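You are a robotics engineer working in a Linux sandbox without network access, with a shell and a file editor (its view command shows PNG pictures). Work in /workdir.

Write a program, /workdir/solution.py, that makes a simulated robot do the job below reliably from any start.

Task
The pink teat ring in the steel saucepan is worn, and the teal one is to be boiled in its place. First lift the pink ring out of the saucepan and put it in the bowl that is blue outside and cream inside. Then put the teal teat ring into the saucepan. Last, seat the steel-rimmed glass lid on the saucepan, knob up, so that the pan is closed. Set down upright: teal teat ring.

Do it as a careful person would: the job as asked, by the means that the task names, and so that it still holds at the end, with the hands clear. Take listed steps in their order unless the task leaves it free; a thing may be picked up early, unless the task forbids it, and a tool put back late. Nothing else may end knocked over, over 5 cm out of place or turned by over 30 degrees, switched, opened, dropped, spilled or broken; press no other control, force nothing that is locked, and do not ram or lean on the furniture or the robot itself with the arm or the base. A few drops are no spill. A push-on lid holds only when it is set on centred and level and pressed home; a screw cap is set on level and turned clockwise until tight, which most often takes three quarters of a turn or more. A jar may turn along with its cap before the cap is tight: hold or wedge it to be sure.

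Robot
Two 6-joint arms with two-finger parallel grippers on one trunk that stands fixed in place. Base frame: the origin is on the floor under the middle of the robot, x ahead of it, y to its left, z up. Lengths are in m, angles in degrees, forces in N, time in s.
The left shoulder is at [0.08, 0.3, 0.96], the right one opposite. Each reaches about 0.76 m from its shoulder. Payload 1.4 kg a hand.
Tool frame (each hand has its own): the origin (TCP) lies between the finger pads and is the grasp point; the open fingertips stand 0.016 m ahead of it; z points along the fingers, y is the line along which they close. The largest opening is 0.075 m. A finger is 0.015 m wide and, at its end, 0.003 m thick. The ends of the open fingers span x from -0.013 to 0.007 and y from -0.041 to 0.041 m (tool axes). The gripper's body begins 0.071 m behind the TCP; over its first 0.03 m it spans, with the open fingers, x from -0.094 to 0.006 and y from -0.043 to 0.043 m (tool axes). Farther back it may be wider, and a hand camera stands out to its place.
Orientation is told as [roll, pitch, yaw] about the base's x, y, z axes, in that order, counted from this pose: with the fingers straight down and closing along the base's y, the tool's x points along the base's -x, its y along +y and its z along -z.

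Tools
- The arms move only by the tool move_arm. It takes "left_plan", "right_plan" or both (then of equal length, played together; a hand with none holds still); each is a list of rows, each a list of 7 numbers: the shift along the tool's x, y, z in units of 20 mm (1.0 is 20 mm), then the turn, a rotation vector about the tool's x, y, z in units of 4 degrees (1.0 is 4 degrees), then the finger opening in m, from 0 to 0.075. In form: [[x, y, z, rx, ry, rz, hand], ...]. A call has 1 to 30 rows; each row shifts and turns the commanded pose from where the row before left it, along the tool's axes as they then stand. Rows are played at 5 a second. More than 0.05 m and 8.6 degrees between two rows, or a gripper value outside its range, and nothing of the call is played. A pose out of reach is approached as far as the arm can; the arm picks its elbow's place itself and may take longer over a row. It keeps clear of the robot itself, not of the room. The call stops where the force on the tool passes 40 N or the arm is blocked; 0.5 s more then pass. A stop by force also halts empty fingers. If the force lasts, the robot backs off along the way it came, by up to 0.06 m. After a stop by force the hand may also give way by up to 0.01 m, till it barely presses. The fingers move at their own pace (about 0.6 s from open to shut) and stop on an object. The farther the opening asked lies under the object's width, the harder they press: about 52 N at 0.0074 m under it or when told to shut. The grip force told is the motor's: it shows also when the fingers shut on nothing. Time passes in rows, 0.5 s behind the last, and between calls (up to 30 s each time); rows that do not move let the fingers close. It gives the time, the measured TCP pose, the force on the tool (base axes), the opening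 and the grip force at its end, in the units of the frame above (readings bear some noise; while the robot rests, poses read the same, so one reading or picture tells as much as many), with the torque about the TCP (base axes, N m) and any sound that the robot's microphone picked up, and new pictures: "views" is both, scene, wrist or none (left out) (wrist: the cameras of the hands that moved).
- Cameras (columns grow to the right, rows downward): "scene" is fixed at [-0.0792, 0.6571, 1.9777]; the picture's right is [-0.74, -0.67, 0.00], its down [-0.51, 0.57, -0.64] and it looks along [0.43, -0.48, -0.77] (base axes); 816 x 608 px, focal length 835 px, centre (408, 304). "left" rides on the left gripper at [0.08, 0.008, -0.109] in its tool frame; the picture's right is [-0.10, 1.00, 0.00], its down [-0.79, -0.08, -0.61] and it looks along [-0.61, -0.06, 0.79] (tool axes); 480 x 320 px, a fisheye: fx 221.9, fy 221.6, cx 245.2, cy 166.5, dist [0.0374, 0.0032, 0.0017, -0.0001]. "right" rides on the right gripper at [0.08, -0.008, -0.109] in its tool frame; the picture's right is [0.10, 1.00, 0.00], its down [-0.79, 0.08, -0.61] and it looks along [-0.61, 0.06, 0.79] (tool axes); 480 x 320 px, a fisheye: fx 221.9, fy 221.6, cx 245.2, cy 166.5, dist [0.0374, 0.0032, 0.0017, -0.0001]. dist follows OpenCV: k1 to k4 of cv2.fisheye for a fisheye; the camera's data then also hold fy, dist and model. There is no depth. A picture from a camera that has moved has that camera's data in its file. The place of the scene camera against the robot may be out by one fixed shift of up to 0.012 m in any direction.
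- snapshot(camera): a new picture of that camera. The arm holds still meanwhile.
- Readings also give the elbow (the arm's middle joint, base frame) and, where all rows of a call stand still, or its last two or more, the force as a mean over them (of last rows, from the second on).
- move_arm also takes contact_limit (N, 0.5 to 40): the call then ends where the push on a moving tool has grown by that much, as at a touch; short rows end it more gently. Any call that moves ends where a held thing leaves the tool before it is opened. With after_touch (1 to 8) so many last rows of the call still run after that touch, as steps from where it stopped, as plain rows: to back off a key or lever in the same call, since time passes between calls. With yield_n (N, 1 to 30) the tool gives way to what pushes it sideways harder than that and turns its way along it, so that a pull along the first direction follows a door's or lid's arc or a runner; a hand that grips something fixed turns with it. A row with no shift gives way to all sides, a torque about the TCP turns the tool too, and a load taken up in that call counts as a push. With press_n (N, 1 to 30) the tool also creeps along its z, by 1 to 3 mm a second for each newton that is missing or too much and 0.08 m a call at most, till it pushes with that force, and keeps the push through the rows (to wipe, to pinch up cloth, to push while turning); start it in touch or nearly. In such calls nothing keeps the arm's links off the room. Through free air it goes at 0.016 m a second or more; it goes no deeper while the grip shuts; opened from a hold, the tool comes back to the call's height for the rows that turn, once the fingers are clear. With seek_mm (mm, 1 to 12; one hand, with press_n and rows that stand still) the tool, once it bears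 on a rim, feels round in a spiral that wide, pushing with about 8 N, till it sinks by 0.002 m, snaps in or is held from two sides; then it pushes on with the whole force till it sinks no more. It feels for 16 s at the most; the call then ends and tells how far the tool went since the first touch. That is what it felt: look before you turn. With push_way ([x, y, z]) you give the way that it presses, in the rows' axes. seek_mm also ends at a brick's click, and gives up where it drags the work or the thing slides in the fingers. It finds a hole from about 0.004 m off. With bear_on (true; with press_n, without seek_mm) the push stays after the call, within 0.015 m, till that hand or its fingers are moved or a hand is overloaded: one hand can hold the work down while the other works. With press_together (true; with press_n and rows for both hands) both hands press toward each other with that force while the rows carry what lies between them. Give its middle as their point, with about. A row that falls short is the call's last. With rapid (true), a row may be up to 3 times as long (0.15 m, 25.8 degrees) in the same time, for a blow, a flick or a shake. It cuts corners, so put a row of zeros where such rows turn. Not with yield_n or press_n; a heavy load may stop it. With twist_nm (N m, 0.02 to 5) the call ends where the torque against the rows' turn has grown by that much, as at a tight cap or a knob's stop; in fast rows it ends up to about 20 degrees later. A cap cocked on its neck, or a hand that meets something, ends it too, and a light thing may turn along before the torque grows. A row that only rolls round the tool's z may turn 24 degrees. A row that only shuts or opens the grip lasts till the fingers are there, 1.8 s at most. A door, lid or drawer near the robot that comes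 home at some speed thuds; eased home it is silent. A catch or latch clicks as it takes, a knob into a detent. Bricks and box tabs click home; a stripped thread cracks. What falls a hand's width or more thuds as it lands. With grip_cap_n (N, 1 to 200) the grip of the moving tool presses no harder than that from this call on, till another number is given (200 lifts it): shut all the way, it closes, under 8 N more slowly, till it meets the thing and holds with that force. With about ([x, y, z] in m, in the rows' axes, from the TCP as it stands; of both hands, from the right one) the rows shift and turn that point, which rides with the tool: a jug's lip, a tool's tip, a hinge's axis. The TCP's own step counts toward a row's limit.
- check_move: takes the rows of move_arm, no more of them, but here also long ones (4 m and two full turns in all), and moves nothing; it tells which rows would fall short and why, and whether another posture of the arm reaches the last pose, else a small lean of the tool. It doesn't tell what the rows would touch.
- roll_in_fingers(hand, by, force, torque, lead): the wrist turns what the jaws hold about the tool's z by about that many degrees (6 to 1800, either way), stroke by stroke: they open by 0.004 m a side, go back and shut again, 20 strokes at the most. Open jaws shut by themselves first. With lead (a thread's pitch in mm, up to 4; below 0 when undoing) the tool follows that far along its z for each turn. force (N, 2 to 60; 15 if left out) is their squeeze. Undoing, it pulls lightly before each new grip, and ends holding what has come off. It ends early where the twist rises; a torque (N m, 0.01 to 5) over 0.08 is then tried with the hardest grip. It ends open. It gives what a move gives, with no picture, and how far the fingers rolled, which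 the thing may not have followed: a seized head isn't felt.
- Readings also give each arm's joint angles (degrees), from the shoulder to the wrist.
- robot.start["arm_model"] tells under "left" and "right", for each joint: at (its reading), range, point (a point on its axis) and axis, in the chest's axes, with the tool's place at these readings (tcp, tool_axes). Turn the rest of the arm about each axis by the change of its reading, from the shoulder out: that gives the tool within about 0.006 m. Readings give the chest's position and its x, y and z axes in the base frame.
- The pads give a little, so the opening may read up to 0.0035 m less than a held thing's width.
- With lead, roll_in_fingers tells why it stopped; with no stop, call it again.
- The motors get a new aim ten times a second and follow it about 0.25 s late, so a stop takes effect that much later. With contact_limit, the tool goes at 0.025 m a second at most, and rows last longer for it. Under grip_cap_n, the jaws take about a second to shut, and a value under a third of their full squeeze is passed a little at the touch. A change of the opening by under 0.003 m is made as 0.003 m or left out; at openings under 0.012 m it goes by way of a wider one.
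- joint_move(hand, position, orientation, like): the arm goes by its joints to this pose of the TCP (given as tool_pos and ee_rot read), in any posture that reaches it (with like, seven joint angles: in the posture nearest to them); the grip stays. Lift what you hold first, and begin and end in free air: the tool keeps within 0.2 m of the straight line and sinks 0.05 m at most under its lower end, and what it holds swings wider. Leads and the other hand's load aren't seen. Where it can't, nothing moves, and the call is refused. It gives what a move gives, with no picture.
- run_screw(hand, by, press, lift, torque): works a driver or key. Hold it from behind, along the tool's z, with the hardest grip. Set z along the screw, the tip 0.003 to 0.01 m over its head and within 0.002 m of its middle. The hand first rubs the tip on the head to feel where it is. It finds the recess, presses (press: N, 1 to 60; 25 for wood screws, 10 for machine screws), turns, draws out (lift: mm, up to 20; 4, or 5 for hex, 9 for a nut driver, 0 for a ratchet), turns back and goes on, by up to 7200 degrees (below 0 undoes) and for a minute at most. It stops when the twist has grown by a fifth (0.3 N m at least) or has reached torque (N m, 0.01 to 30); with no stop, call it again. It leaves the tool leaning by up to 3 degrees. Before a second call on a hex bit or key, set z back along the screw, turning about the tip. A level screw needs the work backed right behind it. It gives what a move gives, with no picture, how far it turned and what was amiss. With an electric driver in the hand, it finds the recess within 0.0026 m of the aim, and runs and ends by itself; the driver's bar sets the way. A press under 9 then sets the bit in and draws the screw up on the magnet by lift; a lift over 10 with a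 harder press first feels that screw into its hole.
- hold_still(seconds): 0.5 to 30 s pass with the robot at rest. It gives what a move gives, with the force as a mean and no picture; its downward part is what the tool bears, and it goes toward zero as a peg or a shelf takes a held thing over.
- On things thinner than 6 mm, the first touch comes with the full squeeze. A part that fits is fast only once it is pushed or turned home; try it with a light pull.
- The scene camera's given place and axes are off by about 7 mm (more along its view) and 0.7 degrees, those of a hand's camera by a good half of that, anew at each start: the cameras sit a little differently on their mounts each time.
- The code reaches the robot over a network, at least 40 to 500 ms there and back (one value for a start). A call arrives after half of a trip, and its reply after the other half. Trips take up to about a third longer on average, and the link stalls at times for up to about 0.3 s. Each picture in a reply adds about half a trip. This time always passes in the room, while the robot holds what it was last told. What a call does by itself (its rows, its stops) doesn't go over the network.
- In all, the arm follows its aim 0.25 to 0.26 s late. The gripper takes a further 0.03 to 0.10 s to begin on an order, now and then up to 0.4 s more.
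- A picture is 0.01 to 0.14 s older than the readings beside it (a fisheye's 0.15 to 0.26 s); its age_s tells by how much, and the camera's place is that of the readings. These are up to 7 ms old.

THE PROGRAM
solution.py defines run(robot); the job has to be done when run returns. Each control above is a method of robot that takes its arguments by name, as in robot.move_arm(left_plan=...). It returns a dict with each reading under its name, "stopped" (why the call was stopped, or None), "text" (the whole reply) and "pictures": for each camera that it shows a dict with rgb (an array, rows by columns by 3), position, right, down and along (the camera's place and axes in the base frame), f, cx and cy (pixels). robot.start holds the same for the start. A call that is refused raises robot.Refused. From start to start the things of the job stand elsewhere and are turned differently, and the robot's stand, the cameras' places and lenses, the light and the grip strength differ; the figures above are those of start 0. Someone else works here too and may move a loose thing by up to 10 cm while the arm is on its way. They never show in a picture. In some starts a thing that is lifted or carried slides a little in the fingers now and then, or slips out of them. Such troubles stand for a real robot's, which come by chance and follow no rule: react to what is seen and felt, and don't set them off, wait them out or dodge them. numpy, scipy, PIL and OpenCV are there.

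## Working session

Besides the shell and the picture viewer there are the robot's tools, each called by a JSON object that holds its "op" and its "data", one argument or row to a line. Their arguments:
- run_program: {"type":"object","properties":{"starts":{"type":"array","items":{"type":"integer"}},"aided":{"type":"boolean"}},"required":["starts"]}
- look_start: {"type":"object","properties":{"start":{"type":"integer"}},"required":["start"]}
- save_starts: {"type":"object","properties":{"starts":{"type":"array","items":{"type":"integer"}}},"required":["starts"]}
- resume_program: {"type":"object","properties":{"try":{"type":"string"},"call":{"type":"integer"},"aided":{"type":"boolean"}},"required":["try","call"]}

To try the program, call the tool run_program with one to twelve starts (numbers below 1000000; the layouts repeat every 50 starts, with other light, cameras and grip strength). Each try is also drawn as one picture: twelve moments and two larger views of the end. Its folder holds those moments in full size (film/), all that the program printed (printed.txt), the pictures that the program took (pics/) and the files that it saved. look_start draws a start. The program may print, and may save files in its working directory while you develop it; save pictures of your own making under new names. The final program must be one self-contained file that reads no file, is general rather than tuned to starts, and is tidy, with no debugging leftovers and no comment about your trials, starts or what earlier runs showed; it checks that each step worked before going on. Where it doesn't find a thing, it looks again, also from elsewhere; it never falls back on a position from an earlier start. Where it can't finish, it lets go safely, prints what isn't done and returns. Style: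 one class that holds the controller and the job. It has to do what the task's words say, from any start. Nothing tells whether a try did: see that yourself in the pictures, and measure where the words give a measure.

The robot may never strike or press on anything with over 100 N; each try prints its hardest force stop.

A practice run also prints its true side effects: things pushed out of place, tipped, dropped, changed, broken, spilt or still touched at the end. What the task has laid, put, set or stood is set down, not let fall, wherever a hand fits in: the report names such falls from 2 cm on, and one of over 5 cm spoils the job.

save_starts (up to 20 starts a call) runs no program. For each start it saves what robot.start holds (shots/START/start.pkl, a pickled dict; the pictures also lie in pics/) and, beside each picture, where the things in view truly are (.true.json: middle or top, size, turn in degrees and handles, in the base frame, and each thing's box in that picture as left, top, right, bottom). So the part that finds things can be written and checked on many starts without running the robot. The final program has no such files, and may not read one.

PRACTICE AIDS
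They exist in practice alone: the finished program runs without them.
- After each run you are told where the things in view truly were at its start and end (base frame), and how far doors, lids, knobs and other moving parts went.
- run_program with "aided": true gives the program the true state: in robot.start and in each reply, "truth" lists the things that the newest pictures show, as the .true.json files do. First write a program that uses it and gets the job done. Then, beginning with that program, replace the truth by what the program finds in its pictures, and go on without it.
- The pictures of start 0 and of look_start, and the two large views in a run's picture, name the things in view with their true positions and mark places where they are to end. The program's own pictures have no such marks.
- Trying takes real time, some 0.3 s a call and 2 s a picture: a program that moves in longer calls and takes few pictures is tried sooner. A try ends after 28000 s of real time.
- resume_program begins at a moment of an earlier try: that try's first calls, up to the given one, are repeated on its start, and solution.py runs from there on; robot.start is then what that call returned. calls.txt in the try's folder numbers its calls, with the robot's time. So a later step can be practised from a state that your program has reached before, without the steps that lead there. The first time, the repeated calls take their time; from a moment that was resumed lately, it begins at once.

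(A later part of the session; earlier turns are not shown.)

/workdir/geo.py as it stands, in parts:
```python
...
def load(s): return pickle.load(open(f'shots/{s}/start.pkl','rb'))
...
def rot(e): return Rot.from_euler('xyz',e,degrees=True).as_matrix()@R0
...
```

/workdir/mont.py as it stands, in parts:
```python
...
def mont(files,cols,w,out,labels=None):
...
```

```bash
cd /workdir && ls && cat geo.py kin.py rig.py fit.py mont.py && cat solution.py
```

```text
__pycache__
c_004_start0.png
c_005_start1.png
c_005_start15.png
c_005_start4.png
c_005_start49.png
cal1.pkl
cal1.py
cal2.pkl
cal2.py
fit.py
geo.py
kin.py
m1.png
mont.py
ov.py
pics
prof.py
rig.py
runs
shots
solution.py
start0
tab.py
tab2.py
import pickle,json,numpy as np,cv2
from scipy.spatial.transform import Rotation as Rot
R0=np.diag([-1.,1,-1])
def load(s): return pickle.load(open(f'shots/{s}/start.pkl','rb'))
def truth(s):
    T={}
    for c in ['left','right','scene']:
      for x in json.load(open(f'shots/{s}/pics/000_{c}.true.json'))['things']:
        n=x['name']
        if n=='teat ring': n='pink' if x['centre'][2]>0.879 else 'teal'
        T[n]=x
    return T
def rot(e): return Rot.from_euler('xyz',e,degrees=True).as_matrix()@R0
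def proj(p,X):
    X=np.asarray(X,float)
    d=X-p['position']; x=d@p['right']; y=d@p['down']; z=d@p['along']
    if p.get('model')=='fisheye':
        r=np.hypot(x,y)+1e-12; t=np.arctan2(r,z); k=p['dist']
        td=t*(1+k[0]*t**2+k[1]*t**4+k[2]*t**6+k[3]*t**8)
        return np.stack([p['f']*td*x/r+p['cx'],p['fy']*td*y/r+p['cy']],-1)
    return np.stack([p['f']*x/z+p['cx'],p['f']*y/z+p['cy']],-1)
def crop(im,c,h,scale,gamma=1):
    M=np.array([[scale,0,-(c[0]-h)*scale],[0,scale,-(c[1]-h)*scale]])
    o=cv2.warpAffine(im,M,(int(2*h*scale),int(2*h*scale)),flags=cv2.INTER_CUBIC)
    return ((o/255.)**gamma*255).astype(np.uint8)
import numpy as np
from scipy.spatial.transform import Rotation as Rot
from scipy.optimize import least_squares
R0=np.diag([-1.,1,-1])
J=[0,1,3,4,5,6]
def rv(v):
    return Rot.from_rotvec(v).as_matrix()
class Arm:
    def __init__(s,start,hand):
        m=start['arm_model'][hand]; c=np.array(start['chest position'])
        s.at=np.radians(m['at'])[J]; s.lim=np.radians(m['range'])[J]
        s.pt=np.array(m['point'])[J]+c; s.ax=np.array(m['axis'])[J]; s.ax/=np.linalg.norm(s.ax,axis=1)[:,None]
        s.tcp=np.array(m['tcp'])+c; s.R=Rot.from_matrix(np.array(m['tool_axes']).T).as_matrix()
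    def fk(s,q,jac=False):
        R=np.eye(3);t=np.zeros(3);A=[];P=[]
        for a,p,d in zip(s.ax,s.pt,q-s.at):
            A.append(R@a);P.append(R@p+t)
            r=rv(a*d); t=R@(p-r@p)+t; R=R@r
        p=R@s.tcp+t
        if jac:
            A=np.array(A);P=np.array(P)
            return p,R@s.R,np.vstack([np.cross(A,p-P).T,A.T]),P
        return p,R@s.R
    def ik(s,p,R,q=None,it=60):
        q=s.at.copy() if q is None else q.copy()
        for i in range(it):
            pp,RR,Jm,_=s.fk(q,True)
            e=np.r_[p-pp,0.2*Rot.from_matrix(R@RR.T).as_rotvec()]
            if np.linalg.norm(e)<1e-5: break
            Jm[3:]*=0.2
            dq=np.linalg.solve(Jm.T@Jm+1e-5*np.eye(6),Jm.T@e)
            dq*=min(1,0.3/np.abs(dq).max())
            q=np.clip(q+dq,s.lim[:,0],s.lim[:,1]); q[2]=max(q[2],np.radians(18))
        return q,np.linalg.norm(e)
def ori(head,tilt,roll=0):
    return Rot.from_euler('ZY',[head,-tilt],degrees=True).as_matrix()@R0@Rot.from_euler('z',roll,degrees=True).as_matrix()
def euler(R): return Rot.from_matrix(R@R0).as_euler('xyz',degrees=True)
import pickle
import numpy as np
from kin import *
def rot(e): return Rot.from_euler('xyz',e,degrees=True).as_matrix()@R0
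AX={'left':np.array([.06,.3]),'right':np.array([.06,-.3])}
def head(h,p): d=np.array(p[:2])-AX[h]; return np.degrees(np.arctan2(d[1],d[0]))
class Rig:
    def __init__(s,robot):
        s.robot=robot; s.last=robot.start; s.log=[]; s.T={}
        s.cmd={h:(np.array(s.last[h+'_tool_pos']),rot(s.last[h+'_ee_rot'])) for h in ['left','right']}
        s.gap={'left':.075,'right':.075}
        s.arm={h:Arm(robot.start,h) for h in ['left','right']} if 'arm_model' in robot.start else None
        s.note(robot.start)
    def note(s,r,tag=''):
        for x in r.get('truth',[]) or []:
            n=x['name']
            if n=='teat ring':
                if 'pink' in s.T and 'teal' in s.T: n=min(['pink','teal'],key=lambda k:np.linalg.norm(np.array(s.T[k]['centre'])-x['centre']))
                else: n='pink' if x['centre'][2]>0.879 else 'teal'
            s.T[n]=x
        s.log.append(dict(r,cmd=dict(s.cmd),read={k:v for k,v in s.last.items() if k not in('pictures','truth')},T=dict(s.T),tag=tag))
    def pos(s,n): return np.array(s.T[n]['centre'])
    def pose(s,h): return np.array(s.last[h+'_tool_pos']),rot(s.last[h+'_ee_rot'])
    def mintilt(s,h,p,t0=0):
        for t in range(t0,90,2):
            if s.arm[h].ik(np.array(p),ori(head(h,p),t))[1]<1e-3: return t
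        return 90
    def go(s,h,p=None,R=None,gap=None,views='none',step=0.03,hold=0,**k):
        p0,Rc=s.cmd[h]
        p=p0 if p is None else np.array(p,float); R=Rc if R is None else R
        gap=s.gap[h]=s.gap[h] if gap is None else gap
        w=Rot.from_matrix(Rc.T@R).as_rotvec()
        n=int(max(1,np.ceil(np.linalg.norm(p-p0)/step),np.ceil(np.degrees(np.linalg.norm(w))/6)))
        rows=[]
        for i in range(n):
            Ri=Rc@Rot.from_rotvec(w*i/n).as_matrix()
            rows.append([*(Ri.T@(p-p0)/n/0.02),*(np.degrees(w)/n/4),gap])
        rows+=[[0]*6+[gap]]*hold
        rows=[[float(v) for v in r] for r in rows]
        s.last=last=s.robot.move_arm(**{h+'_plan':rows},views=views,**k)
        s.cmd[h]=(p,R)
        m,Rm=s.pose(h)
        print(h,'t',last['time'],'n',n,'cmd',np.round(p,3),'err',np.round((m-p)*1000,1),'rot',np.round(Rot.from_matrix(Rm@R.T).as_rotvec(degrees=True),1),'F',last[h+'_force'],'gap',last[h+'_finger_gap'],last[h+'_grip_force'],last['stopped'])
        s.note(last)
        return last
    def snap(s,c,tag=''):
        r=s.robot.snapshot(camera=c); s.note(r,tag); return r
    def save(s): pickle.dump(s.log,open('log.pkl','wb'))
import numpy as np,cv2,pickle
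from scipy.spatial.transform import Rotation as Rot
from scipy.optimize import least_squares
from geo import proj,rot
def sample(im,uv):
    sh=uv.shape[:-1]; uv=uv.reshape(-1,2).astype(np.float32); n=len(uv); pad=(-n)%256
    uv=np.vstack([uv,np.zeros((pad,2),np.float32)]).reshape(-1,256,2)
    o=cv2.remap(im,uv,None,cv2.INTER_LINEAR,borderMode=cv2.BORDER_REPLICATE)
    return o.reshape(n+pad,-1)[:n].reshape(sh+im.shape[2:])
def moved(p,x,tcp):
    # camera corrected by rotation x[3:] about tcp and shift x[:3]
    R=Rot.from_rotvec(x[3:6]).as_matrix(); q=dict(p)
    q['position']=tcp+R@(p['position']-tcp)+x[:3]
    for k in['right','down','along']: q[k]=R@p[k]
    return q
A=np.linspace(0,2*np.pi,120,endpoint=False)
U=np.c_[np.cos(A),np.sin(A),0*A]
def circ(c,r,z): return np.r_[c[:2],z]+r*U
def normals(uv):
    t=np.roll(uv,-1,-2)-np.roll(uv,1,-2); n=np.stack([t[...,1],-t[...,0]],-1); n/=np.linalg.norm(n,axis=-1,keepdims=True)+1e-9
    s=np.sign(((uv-uv.mean(-2,keepdims=True))*n).sum((-1,-2),keepdims=True)); return n*s
def free(uv,p):
    x,y=uv[...,0],uv[...,1]
    ok=(x>3)&(x<476)&(y>3)&(y<316)&(np.hypot(x-245,y-166)<238)
    cx=245
    ok&=~((y>128)&(np.abs(x-cx)>42)&(np.abs(x-cx)<75+(y-128)*0.9))&(y<235)
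    return ok
def edges(L,uv,n,w,pol):
    s=np.arange(-w-1,w+1.01,0.5)
    pr=sample(L,uv[:,None]+s[None,:,None]*n[:,None])
    g=pol*(pr[:,:-2]-pr[:,2:]); s=s[1:-1]
    k=np.argmax(g*np.exp(-0.5*(s/w)**2),1); i=np.arange(len(k))
    for _ in range(2):
        k=np.clip(k,1,len(s)-2); k=k+np.argmax(np.stack([g[i,k-1],g[i,k],g[i,k+1]],1),1)-1
    inner=(k>0)&(k<len(s)-1); k=np.clip(k,1,len(s)-2)
    a,b,c=g[i,k-1],g[i,k],g[i,k+1]
    d=np.clip(0.5*(a-c)/np.minimum(a-2*b+c,-1e-9),-1,1)*0.5
    return uv+(s[k]+d)[:,None]*n, b*inner
import sys,cv2,numpy as np
def mont(files,cols,w,out,labels=None):
    ims=[]
    for i,f in enumerate(files):
        im=cv2.imread(f) if isinstance(f,str) else f
        h=int(im.shape[0]*w/im.shape[1])
        im=cv2.resize(im,(w,h),interpolation=cv2.INTER_AREA if w<im.shape[1] else cv2.INTER_CUBIC)
        if labels is not None: cv2.putText(im,str(labels[i]),(4,16),cv2.FONT_HERSHEY_SIMPLEX,0.5,(0,255,255),1)
        ims.append(im)
    H=max(i.shape[0] for i in ims)
    ims=[np.pad(i,((0,H-i.shape[0]),(0,0),(0,0))) for i in ims]
    while len(ims)%cols: ims.append(np.zeros_like(ims[0]))
    cv2.imwrite(out,np.vstack([np.hstack(ims[i:i+cols]) for i in range(0,len(ims),cols)]))
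if __name__=='__main__':
    ss=sys.argv[1:]
    mont([f'shots/{s}/pics/000_scene.png' for s in ss],3,612,'m.png',ss)
import sys; sys.path.insert(0,'/workdir')
from rig import *
def run(robot):
    g=Rig(robot)
    for h in ['left','right']:
        g.go(h,g.cmd[h][0]+[0,0,0.12])
    for h,sg in [('left',1),('right',-1)]:
        g.go(h,[0.26,0.33*sg,1.05],ori(8*sg,25))
    g.snap('scene','park')
    for h,sg in [('left',1),('right',-1)]:
        g.go(h,[0.40,0.25*sg,1.15],ori(-8*sg,55),hold=1,views='wrist'); g.log[-1]['tag']='finger'
        g.go(h,gap=0.035,hold=2,views='wrist'); g.log[-1]['tag']='finger'
    g.save()
```

```bash
cd /workdir && cat cal2.py && cat tab2.py && ls runs && cat shots/0/pics/000_scene.true.json
```

```text
from fit import *
import cal1
from scipy.sparse import lil_matrix
out=pickle.load(open('cal1.pkl','rb'))
out=[o for o in out if o['tag']!='teal' and not(o['run']=='005_start1' and o['c']=='right' and o['tag']=='bowl')]
D=cal1.D; D['pan']=(.089,.945)
keys=list(D)
for it in range(2):
    good=[]
    for o in out:
        x,obs,m=cal1.fitview(o['p'],o['T'],o['tcp'],np.zeros(6)) 
        o['x']=x;o['obs']=obs;o['m']=m
        if m<0.45 and sum(b[1].sum()>55 for b in obs)>=2 and np.abs(x[3:]).max()<0.12: good.append(o)
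    print(len(good),len(out))
    sig=np.r_[[.006]*3,[.04]*3]
    def res(v):
        Dv=dict(zip(keys,v[:8].reshape(4,2))); r=[]
        for i,o in enumerate(good):
            x=v[8+6*i:14+6*i]; q=moved(o['p'],x,o['tcp'])
            r.append(np.concatenate([((proj(q,X[b[1]])-b[2])*b[3]).sum(-1)*(b[1].sum()>55) for (_,X,_),b in zip(cal1.models(o['T'],Dv),o['obs'])]+[x/sig*.5]))
        return r
    v=np.r_[np.ravel([D[k] for k in keys]),np.ravel([o['x'] for o in good])]
    r=res(v); S=lil_matrix((sum(map(len,r)),len(v))); k=0
    for i,a in enumerate(r): S[k:k+len(a),:8]=1; S[k:k+len(a),8+6*i:14+6*i]=1; k+=len(a)
    sol=least_squares(lambda v:np.concatenate(res(v)),v,jac_sparsity=S,loss='soft_l1',f_scale=.3,x_scale='jac',max_nfev=60)
    D.update(zip(keys,map(tuple,sol.x[:8].reshape(4,2)))); print(D)
for o in out:
    print(o['run'],o['c'],o['tag'],np.round(o['tcp'],2),'d',np.round(o['x'][:3]*1000,1),'r',np.round(np.degrees(o['x'][3:]),1),[int(b[1].sum()) for b in o['obs']],round(o['m'],2))
pickle.dump(out,open('cal2.pkl','wb'))
import json,pickle,glob,numpy as np,sys
for s in sorted(int(x.split('/')[1]) for x in glob.glob('shots/*')):
    d=pickle.load(open(f'shots/{s}/start.pkl','rb'))
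    T={}
    for c in ['scene','left','right']:
      for x in json.load(open(f'shots/{s}/pics/000_{c}.true.json'))['things']:
        n=x['name']
        if n=='teat ring': n='pink' if x['centre'][2]>0.879 else 'teal'
        T[n]=x
    f=lambda n: ('%.2f %5.2f'%tuple(T[n]['centre'][:2]) if n in T else '    --    ')
    p=d['pictures']['scene']
    print('%2d'%s,'pink',f('pink'),'teal',f('teal'),'lid',f('saucepan lid'),'bowl',f('cereal bowl'),'panyaw',T['saucepan']['yaw'],'L %.2f %.2f'%tuple(d['left_tool_pos'][:2]),'R %.2f %.2f'%tuple(d['right_tool_pos'][:2]),np.round(p['position'],1),int(p['f']))
004_start0
005_start1
005_start15
005_start4
005_start49
006_start100
006_start101
006_start102
006_start103
006_start104
006_start106
006_start107
006_start110
006_start111
006_start114
006_start117
006_start134
{"time_s": 0.0, "things": [{"name": "teat ring", "centre": [0.55, 0.08, 0.881], "size": [0.046, 0.046, 0.052], "yaw": -90.0, "tilt": 0, "foot_top_z": [0.855, 0.907], "box": [353, 325, 381, 356]}, {"name": "cereal bowl", "centre": [0.507, -0.217, 0.884], "size": [0.15, 0.148, 0.068], "yaw": 0.0, "tilt": 0, "foot_top_z": [0.85, 0.918], "box": [458, 208, 543, 278]}, {"name": "teat ring", "centre": [0.802, 0.216, 0.876], "size": [0.046, 0.046, 0.052], "yaw": -11.0, "tilt": 0, "foot_top_z": [0.85, 0.902], "box": [194, 295, 222, 327]}, {"name": "saucepan", "centre": [0.633, 0.08, 0.899], "size": [0.344, 0.178, 0.097], "yaw": 0.0, "tilt": 0, "foot_top_z": [0.85, 0.947], "handles": [[0.743, 0.08, 0.935]], "box": [255, 232, 421, 362]}, {"name": "saucepan lid", "centre": [0.62, 0.315, 0.879], "size": [0.18, 0.18, 0.058], "yaw": -136.0, "tilt": 0, "foot_top_z": [0.85, 0.908], "handles": [[0.62, 0.315, 0.902]], "box": [173, 362, 285, 461]}, {"name": "top drawer", "centre": [0.599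, 0.247, 0.706], "handles": [[0.376, 0.248, 0.757]], "moves": "slides", "axis": [-1.0, 0.0, 0.0], "now": 0.0, "shut_open": [0.0, 0.38], "box": [255, 467, 407, 608]}, {"name": "kitchen scale tare button", "centre": [0.682, -0.329, 0.869], "handles": [[0.682, -0.329, 0.871]], "moves": "slides", "axis": [0.0, 0.0, -1.0], "now": -0.0, "shut_open": [0.0, 0.002], "box": [459, 178, 468, 185]}, {"name": "teat cover", "centre": [0.687, 0.633, 0.875], "size": [0.047, 0.047, 0.051], "yaw": -90.0, "tilt": 0, "foot_top_z": [0.85, 0.901], "box": [6, 500, 48, 541]}, {"name": "pan cupboard left door", "centre": [0.419, -0.236, 0.454], "handles": [[0.376, -0.405, 0.68]], "moves": "turns", "axis": [0.0, 0.0, -1.0], "pivot": [0.411, -0.024, 0.092], "now": 0.0, "shut_open": [0.0, 100.0], "box": [453, 280, 604, 547]}]}
```

View /workdir/start0/pics/000_scene.png

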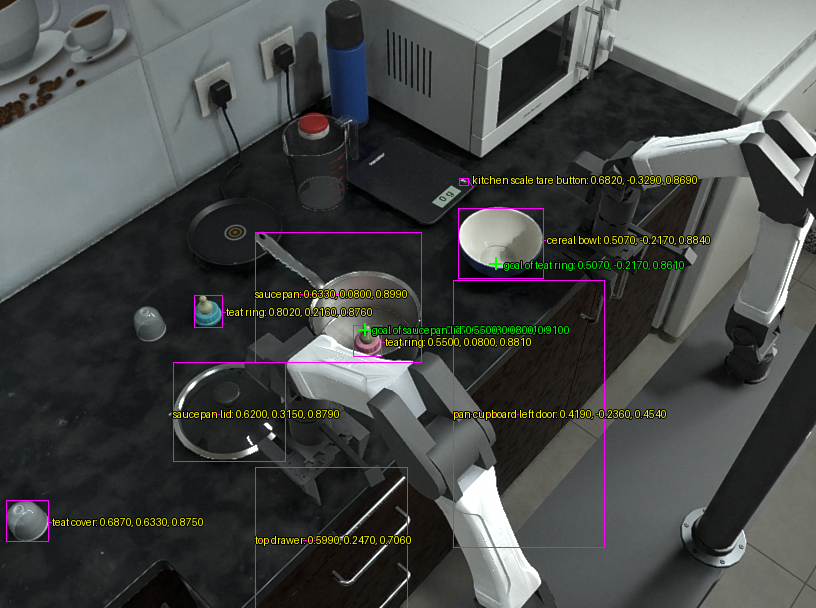

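```bash
cd /workdir && rm -f m*.png && cat > v1.py <<'E'
import pickle,glob,cv2,numpy as np
from mont import mont
ims=[];lab=[]
for s in [100,101,103,107]:
    L=pickle.load(open(f'runs/006_start{s}/log.pkl','rb'))
    for e in L:
        if e['tag']=='finger':
            for c,p in e['pictures'].items():
                ims.append(p['rgb'][...,::-1].copy()); lab.append(f"{s} {c} {e[c+'_finger_gap']}")
mont(ims,4,400,'m1.png',lab)
E
python v1.py; cat cal1.py
```

```text
from fit import *
from mont import mont
import sys
D=dict(pan=(.089,.935),lid=(.09,.86),lidi=(.079,.864),bowl=(.0745,.918))
def models(T,D):
    return [('pan',circ(np.array(T['pink']['centre']),*D['pan']),1),('lid',circ(np.array(T['saucepan lid']['centre']),*D['lid']),1),('lidi',circ(np.array(T['saucepan lid']['centre']),*D['lidi']),-1),('bowl',circ(np.array(T['cereal bowl']['centre']),*D['bowl']),1)]
def tealmask(rgb):
    f=cv2.GaussianBlur(rgb.astype(np.float32),(0,0),0.8)
    return (f[...,1]+f[...,2])/2-f[...,0]>0.33*f.max(-1)+8
def fitview(p,T,tcp,x0):
    L=np.sqrt(cv2.GaussianBlur(p['rgb'].astype(np.float32).mean(-1),(0,0),0.7)+5)
    Ls=cv2.GaussianBlur(L,(0,0),1.5)
    G=np.dstack([cv2.Sobel(Ls,cv2.CV_32F,1,0)/8,cv2.Sobel(Ls,cv2.CV_32F,0,1)/8])
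    M=models(T,D)
    def score(x):
        q=moved(p,x,tcp); s=0
        for n_,X,pol in M:
            uv=proj(q,X); n=normals(uv); s+=(np.tanh(-pol*(sample(G,uv)*n).sum(-1)/0.3)*free(uv,p))@np.ones(len(uv))
        return s
    rng=np.random.default_rng(0); sig=np.r_[[.006]*3,[.04]*3]
    pop=x0+rng.normal(size=(600,6))*sig
    for it in range(7):
        sc=np.array([score(x)-0.5*((x/sig)**2).sum()*.5 for x in pop]); el=pop[np.argsort(-sc)[:20]]
        pop=np.vstack([el,rng.multivariate_normal(el[:10].mean(0),np.cov(el.T)*1.2,200)])
    x=el[0]
    for w in [5,3,2,2]:
        q=moved(p,x,tcp); obs=[]
        for n_,X,pol in M:
            uv=proj(q,X); n=normals(uv); e,g=edges(L,uv,n,w,pol); ok=free(uv,p)&(g>0.25)
            obs.append((n_,ok,e[ok],n[ok]))
        def res(x): 
            q=moved(p,x,tcp)
            return np.concatenate([((proj(q,X[o[1]])-o[2])*o[3]).sum(-1) for (_,X,_),o in zip(M,obs)]+[x/sig*.5])
        r=least_squares(res,x,loss='cauchy',f_scale=.5,x_scale=sig); x=r.x
    return x,obs,np.median(np.abs(r.fun))
if __name__=='__main__':
  out=[]
  for run in ['004_start0','005_start1','005_start4','005_start15','005_start49']:
    log=pickle.load(open(f'runs/{run}/log.pkl','rb')); ims=[]; x0={'left':np.zeros(6),'right':np.zeros(6)}
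    if 'T' not in log[0]:
        from geo import truth
        for r in log:
            if 'time' in r: last=r
            r['T']=truth(0); r['read']=last; r['tag']=''
    for r in log[1:]:
        for c,p in r.get('pictures',{}).items():
            if c=='scene' : continue
            tcp=np.array(r['read'][c+'_tool_pos'])
            x,obs,m=fitview(p,r['T'],tcp,x0[c]*0.7)
            x0[c]=x
            print(run,c,r['tag'],np.round(tcp,2),'d',np.round(x[:3]*1000,1),'r',np.round(np.degrees(x[3:]),1),[int(o[1].sum()) for o in obs],round(m,2),flush=True)
            out.append(dict(run=run,c=c,p=p,T=r['T'],tcp=tcp,x=x,obs=obs,read=r['read'],tag=r['tag']))
            im=((p['rgb'][...,::-1]/255.)**.7*255).astype(np.uint8).copy()
            for _,X,_ in models(r['T'],D):
                for u in proj(moved(p,x,tcp),X): cv2.circle(im,tuple(int(round(v)) for v in u),0,(0,255,0),-1)
            ims.append(im)
    mont(ims,4,480,f'c_{run}.png',range(len(ims)))
  pickle.dump(out,open('cal1.pkl','wb'))
```

View /workdir/m1.png

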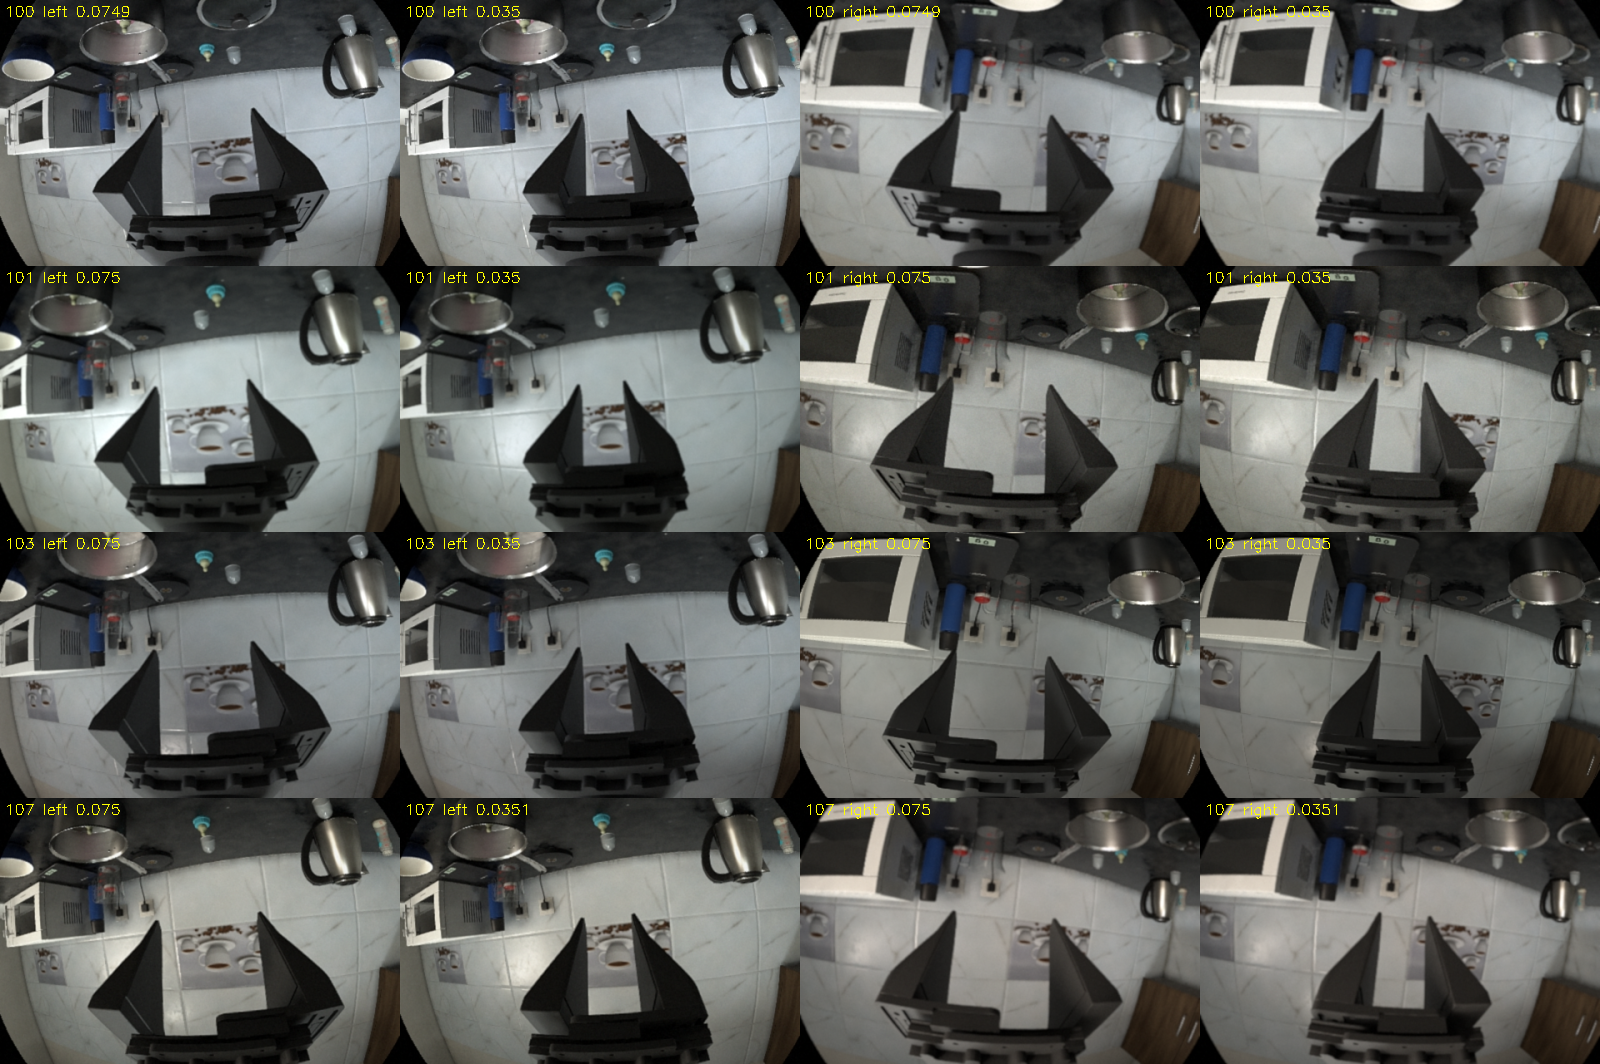

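```bash
cd /workdir && rm -f m*.png && cat > v1.py <<'E'
import pickle,glob,cv2,numpy as np
from mont import mont
ims=[];lab=[]
for s in [107]:
    L=pickle.load(open(f'runs/006_start{s}/log.pkl','rb'))
    for e in L:
        if e['tag']=='finger':
            for c,p in e['pictures'].items():
                if c=='left':
                    im=p['rgb'][120:270,95:425,::-1]
                    im=((im/255.)**.6*255).astype(np.uint8)
                    ims.append(im.copy()); lab.append(f"{s} {c} {e[c+'_finger_gap']}")
mont(ims,1,1320,'m1.png',lab)
E
python v1.py
```

```text
(no output)
```

View /workdir/m1.png

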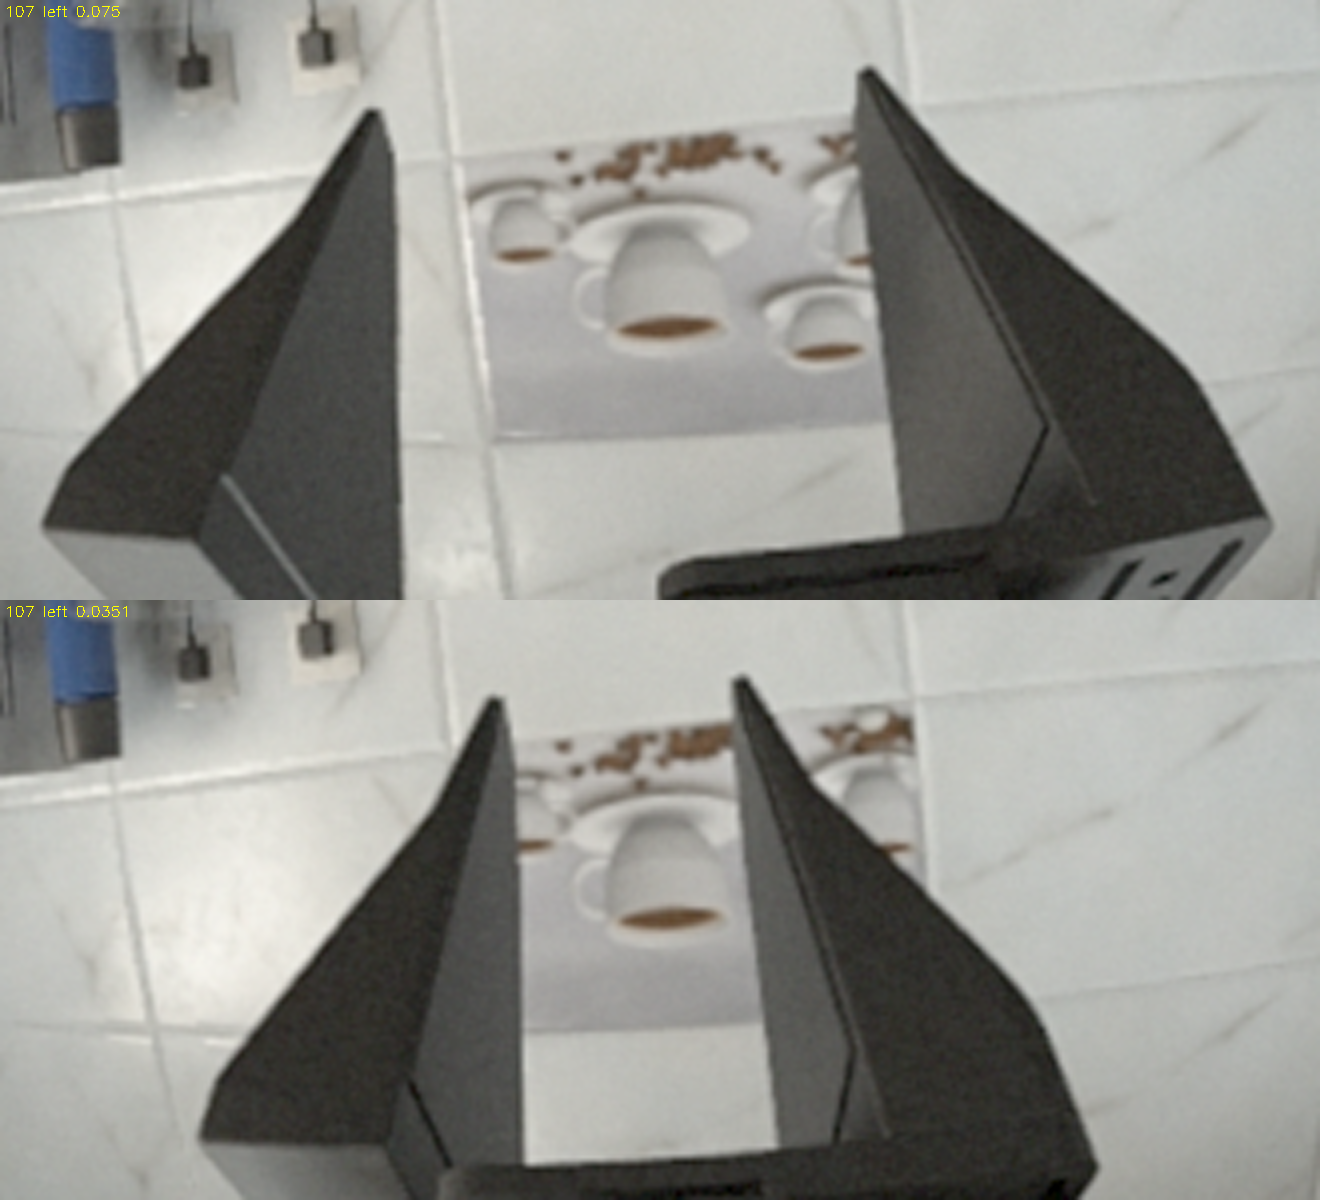

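```bash
cd /workdir && cat > fing.py <<'E'
import pickle,glob,cv2,numpy as np
from fit import *
from scipy.sparse import lil_matrix
from mont import mont
def unproj(p,uv):
    uv=np.asarray(uv,float); x=(uv[...,0]-p['cx'])/p['f']; y=(uv[...,1]-p['cy'])/p['fy']; td=np.hypot(x,y); t=td.copy(); k=p['dist']
    for _ in range(8): t=td/(1+k[0]*t**2+k[1]*t**4+k[2]*t**6+k[3]*t**8)
    return (np.sin(t)*x/td)[...,None]*p['right']+(np.sin(t)*y/td)[...,None]*p['down']+np.cos(t)[...,None]*p['along']
cams=[]
for f in sorted(glob.glob('runs/006_*/log.pkl')):
    L=pickle.load(open(f,'rb'))
    for h in ['left','right']:
        V=[]
        for e in L:
            if e['tag']=='finger' and h in e['pictures']:
                p=dict(e['pictures'][h]); R=rot(e[h+'_ee_rot']); t=np.array(e[h+'_tool_pos'])
                given=R.T@(p['position']-t)
                for k in['right','down','along']: p[k]=R.T@p[k]
                p['position']=given; p['gap']=e[h+'_finger_gap']
                p['L']=np.sqrt(cv2.GaussianBlur(p['rgb'].astype(np.float32).mean(-1),(0,0),0.7)+5)
                p['Y']=cv2.GaussianBlur(p['rgb'].astype(np.float32).mean(-1),(0,0),0.7)/20
                V.append(p)
        cams.append((f[9:17],h,V))
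if __name__=='__main__':
    for n,h,V in cams: print(n,h,[np.round(np.r_[v['position'],v['along'],v['right']],4).tolist() for v in V][0],np.round([V[0][k] for k in['f','fy','cx','cy']],1),np.round(V[0]['dist'],3))
    V=[c for c in cams if c[0]=='start107' and c[1]=='left'][0][2]
    px=[[(903,530),(857,105),(860,72),(872,68),(955,170),(1150,335),(1198,380),(1273,522)],[(402,590),(394,155),(382,112),(368,110),(297,215),None,(68,468),(43,524)],
        [(778,545),(735,115),(735,80),(748,78),(815,185),(985,350),(1035,405),(1098,565)],[(524,560),(515,135),(503,98),(490,97),(435,205),None,(217,482),(201,537)]]
    for j in range(8):
        O=[];D=[]
        for i,(v,s) in enumerate([(V[0],1),(V[0],-1),(V[1],1),(V[1],-1)]):
            if px[i][j] is None: continue
            d=unproj(v,(np.array(px[i][j])+.5)/4-.5+[95,120]); o=v['position'].copy()
            o[1]=s*o[1]-v['gap']/2; d[1]*=s; O.append(o);D.append(d)
        A=sum(np.eye(3)-np.outer(d,d) for d in D); b=sum((np.eye(3)-np.outer(d,d))@o for d,o in zip(D,O))
        print(j,np.round(np.linalg.solve(A,b)*1000,1))
E
python fing.py
```

```text
start100 left [0.0805, 0.0074, -0.1081, -0.6093, -0.0592, 0.7908, -0.0971, 0.9952, -0.0003] [221.9 221.6 245.2 166.5] [ 0.037  0.003  0.002 -0.   ]
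start100 right [0.0804, -0.0071, -0.109, -0.6083, 0.0603, 0.7914, 0.0973, 0.9952, -0.001] [221.9 221.6 245.2 166.5] [ 0.037  0.003  0.002 -0.   ]
start101 left [0.0802, 0.0069, -0.11, -0.6102, -0.0606, 0.79, -0.0986, 0.9951, 0.0002] [221.9 221.6 245.2 166.5] [ 0.037  0.003  0.002 -0.   ]
start101 right [0.0791, -0.008, -0.1087, -0.6097, 0.0592, 0.7904, 0.0967, 0.9953, 0.0] [221.9 221.6 245.2 166.5] [ 0.037  0.003  0.002 -0.   ]
start102 left [0.0797, 0.0073, -0.1092, -0.6078, -0.0597, 0.7918, -0.0971, 0.9953, 0.0004] [221.9 221.6 245.2 166.5] [ 0.037  0.003  0.002 -0.   ]
start102 right [0.0795, -0.007, -0.1091, -0.6081, 0.0588, 0.7918, 0.0974, 0.9953, 0.0009] [221.9 221.6 245.2 166.5] [ 0.037  0.003  0.002 -0.   ]
start103 left [0.0804, 0.0086, -0.1097, -0.6091, -0.0603, 0.7909, -0.0967, 0.9953, 0.0014] [221.9 221.6 245.2 166.5] [ 0.037  0.003  0.002 -0.   ]
start103 right [0.0802, -0.0085, -0.11, -0.6096, 0.0578, 0.7906, 0.0974, 0.9952, 0.0023] [221.9 221.6 245.2 166.5] [ 0.037  0.003  0.002 -0.   ]
start104 left [0.0793, 0.0076, -0.1088, -0.6088, -0.0588, 0.7911, -0.0978, 0.9952, -0.0013] [221.9 221.6 245.2 166.5] [ 0.037  0.003  0.002 -0.   ]
start104 right [0.0798, -0.007, -0.1098, -0.6091, 0.0605, 0.7908, 0.0968, 0.9953, -0.0015] [221.9 221.6 245.2 166.5] [ 0.037  0.003  0.002 -0.   ]
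start106 left [0.0795, 0.0082, -0.1088, -0.6094, -0.0604, 0.7906, -0.0981, 0.9951, 0.0004] [221.9 221.6 245.2 166.5] [ 0.037  0.003  0.002 -0.   ]
start106 right [0.0803, -0.0072, -0.1102, -0.6089, 0.0606, 0.7908, 0.0968, 0.9954, -0.0016] [221.9 221.6 245.2 166.5] [ 0.037  0.003  0.002 -0.   ]
start107 left [0.0809, 0.0086, -0.1103, -0.6095, -0.0608, 0.7904, -0.0976, 0.9952, 0.0013] [221.9 221.6 245.2 166.5] [ 0.037  0.003  0.002 -0.   ]
start107 right [0.0797, -0.0087, -0.1095, -0.6092, 0.0591, 0.7909, 0.0971, 0.9952, 0.0004] [221.9 221.6 245.2 166.5] [ 0.037  0.003  0.002 -0.   ]
start110 left [0.0803, 0.0079, -0.1102, -0.6103, -0.0598, 0.7899, -0.0978, 0.9952, -0.0001] [221.9 221.6 245.2 166.5] [ 0.037  0.003  0.002 -0.   ]
start110 right [0.0795, -0.0087, -0.1095, -0.6104, 0.0619, 0.7897, 0.0981, 0.9952, -0.0021] [221.9 221.6 245.2 166.5] [ 0.037  0.003  0.002 -0.   ]
start111 left [0.0799, 0.0064, -0.1094, -0.6083, -0.0594, 0.7915, -0.0971, 0.9953, 0.0] [221.9 221.6 245.2 166.5] [ 0.037  0.003  0.002 -0.   ]
start111 right [0.0791, -0.0072, -0.1089, -0.6081, 0.0591, 0.7917, 0.0972, 0.9952, 0.0003] [221.9 221.6 245.2 166.5] [ 0.037  0.003  0.002 -0.   ]
start114 left [0.0793, 0.0079, -0.1088, -0.6092, -0.0594, 0.7908, -0.0981, 0.9952, -0.0008] [221.9 221.6 245.2 166.5] [ 0.037  0.003  0.002 -0.   ]
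start114 right [0.08, -0.0072, -0.1099, -0.6104, 0.0611, 0.7897, 0.0978, 0.9953, -0.0014] [221.9 221.6 245.2 166.5] [ 0.037  0.003  0.002 -0.   ]
start117 left [0.0798, 0.0088, -0.1089, -0.6098, -0.0603, 0.7903, -0.0987, 0.9951, -0.0002] [221.9 221.6 245.2 166.5] [ 0.037  0.003  0.002 -0.   ]
start117 right [0.0803, -0.0079, -0.1104, -0.6106, 0.0584, 0.7898, 0.0962, 0.9954, 0.0007] [221.9 221.6 245.2 166.5] [ 0.037  0.003  0.002 -0.   ]
start134 left [0.0803, 0.0073, -0.109, -0.6093, -0.0624, 0.7905, -0.0992, 0.995, 0.002] [221.9 221.6 245.2 166.5] [ 0.037  0.003  0.002 -0.   ]
start134 right [0.0795, -0.0069, -0.1091, -0.609, 0.0568, 0.7911, 0.0959, 0.9954, 0.0023] [221.9 221.6 245.2 166.5] [ 0.037  0.003  0.002 -0.   ]
0 [-57.5   5.3 -36.2]
1 [-7.7  3.6 21.6]
2 [-1.2  4.5 24. ]
3 [-0.3  6.7 23.3]
4 [-1.7 12.8 -5.4]
5 [ 11.5  23.6 -53.3]
6 [  2.4  29.6 -55.9]
7 [ 10.9  23.4 -74.3]
```

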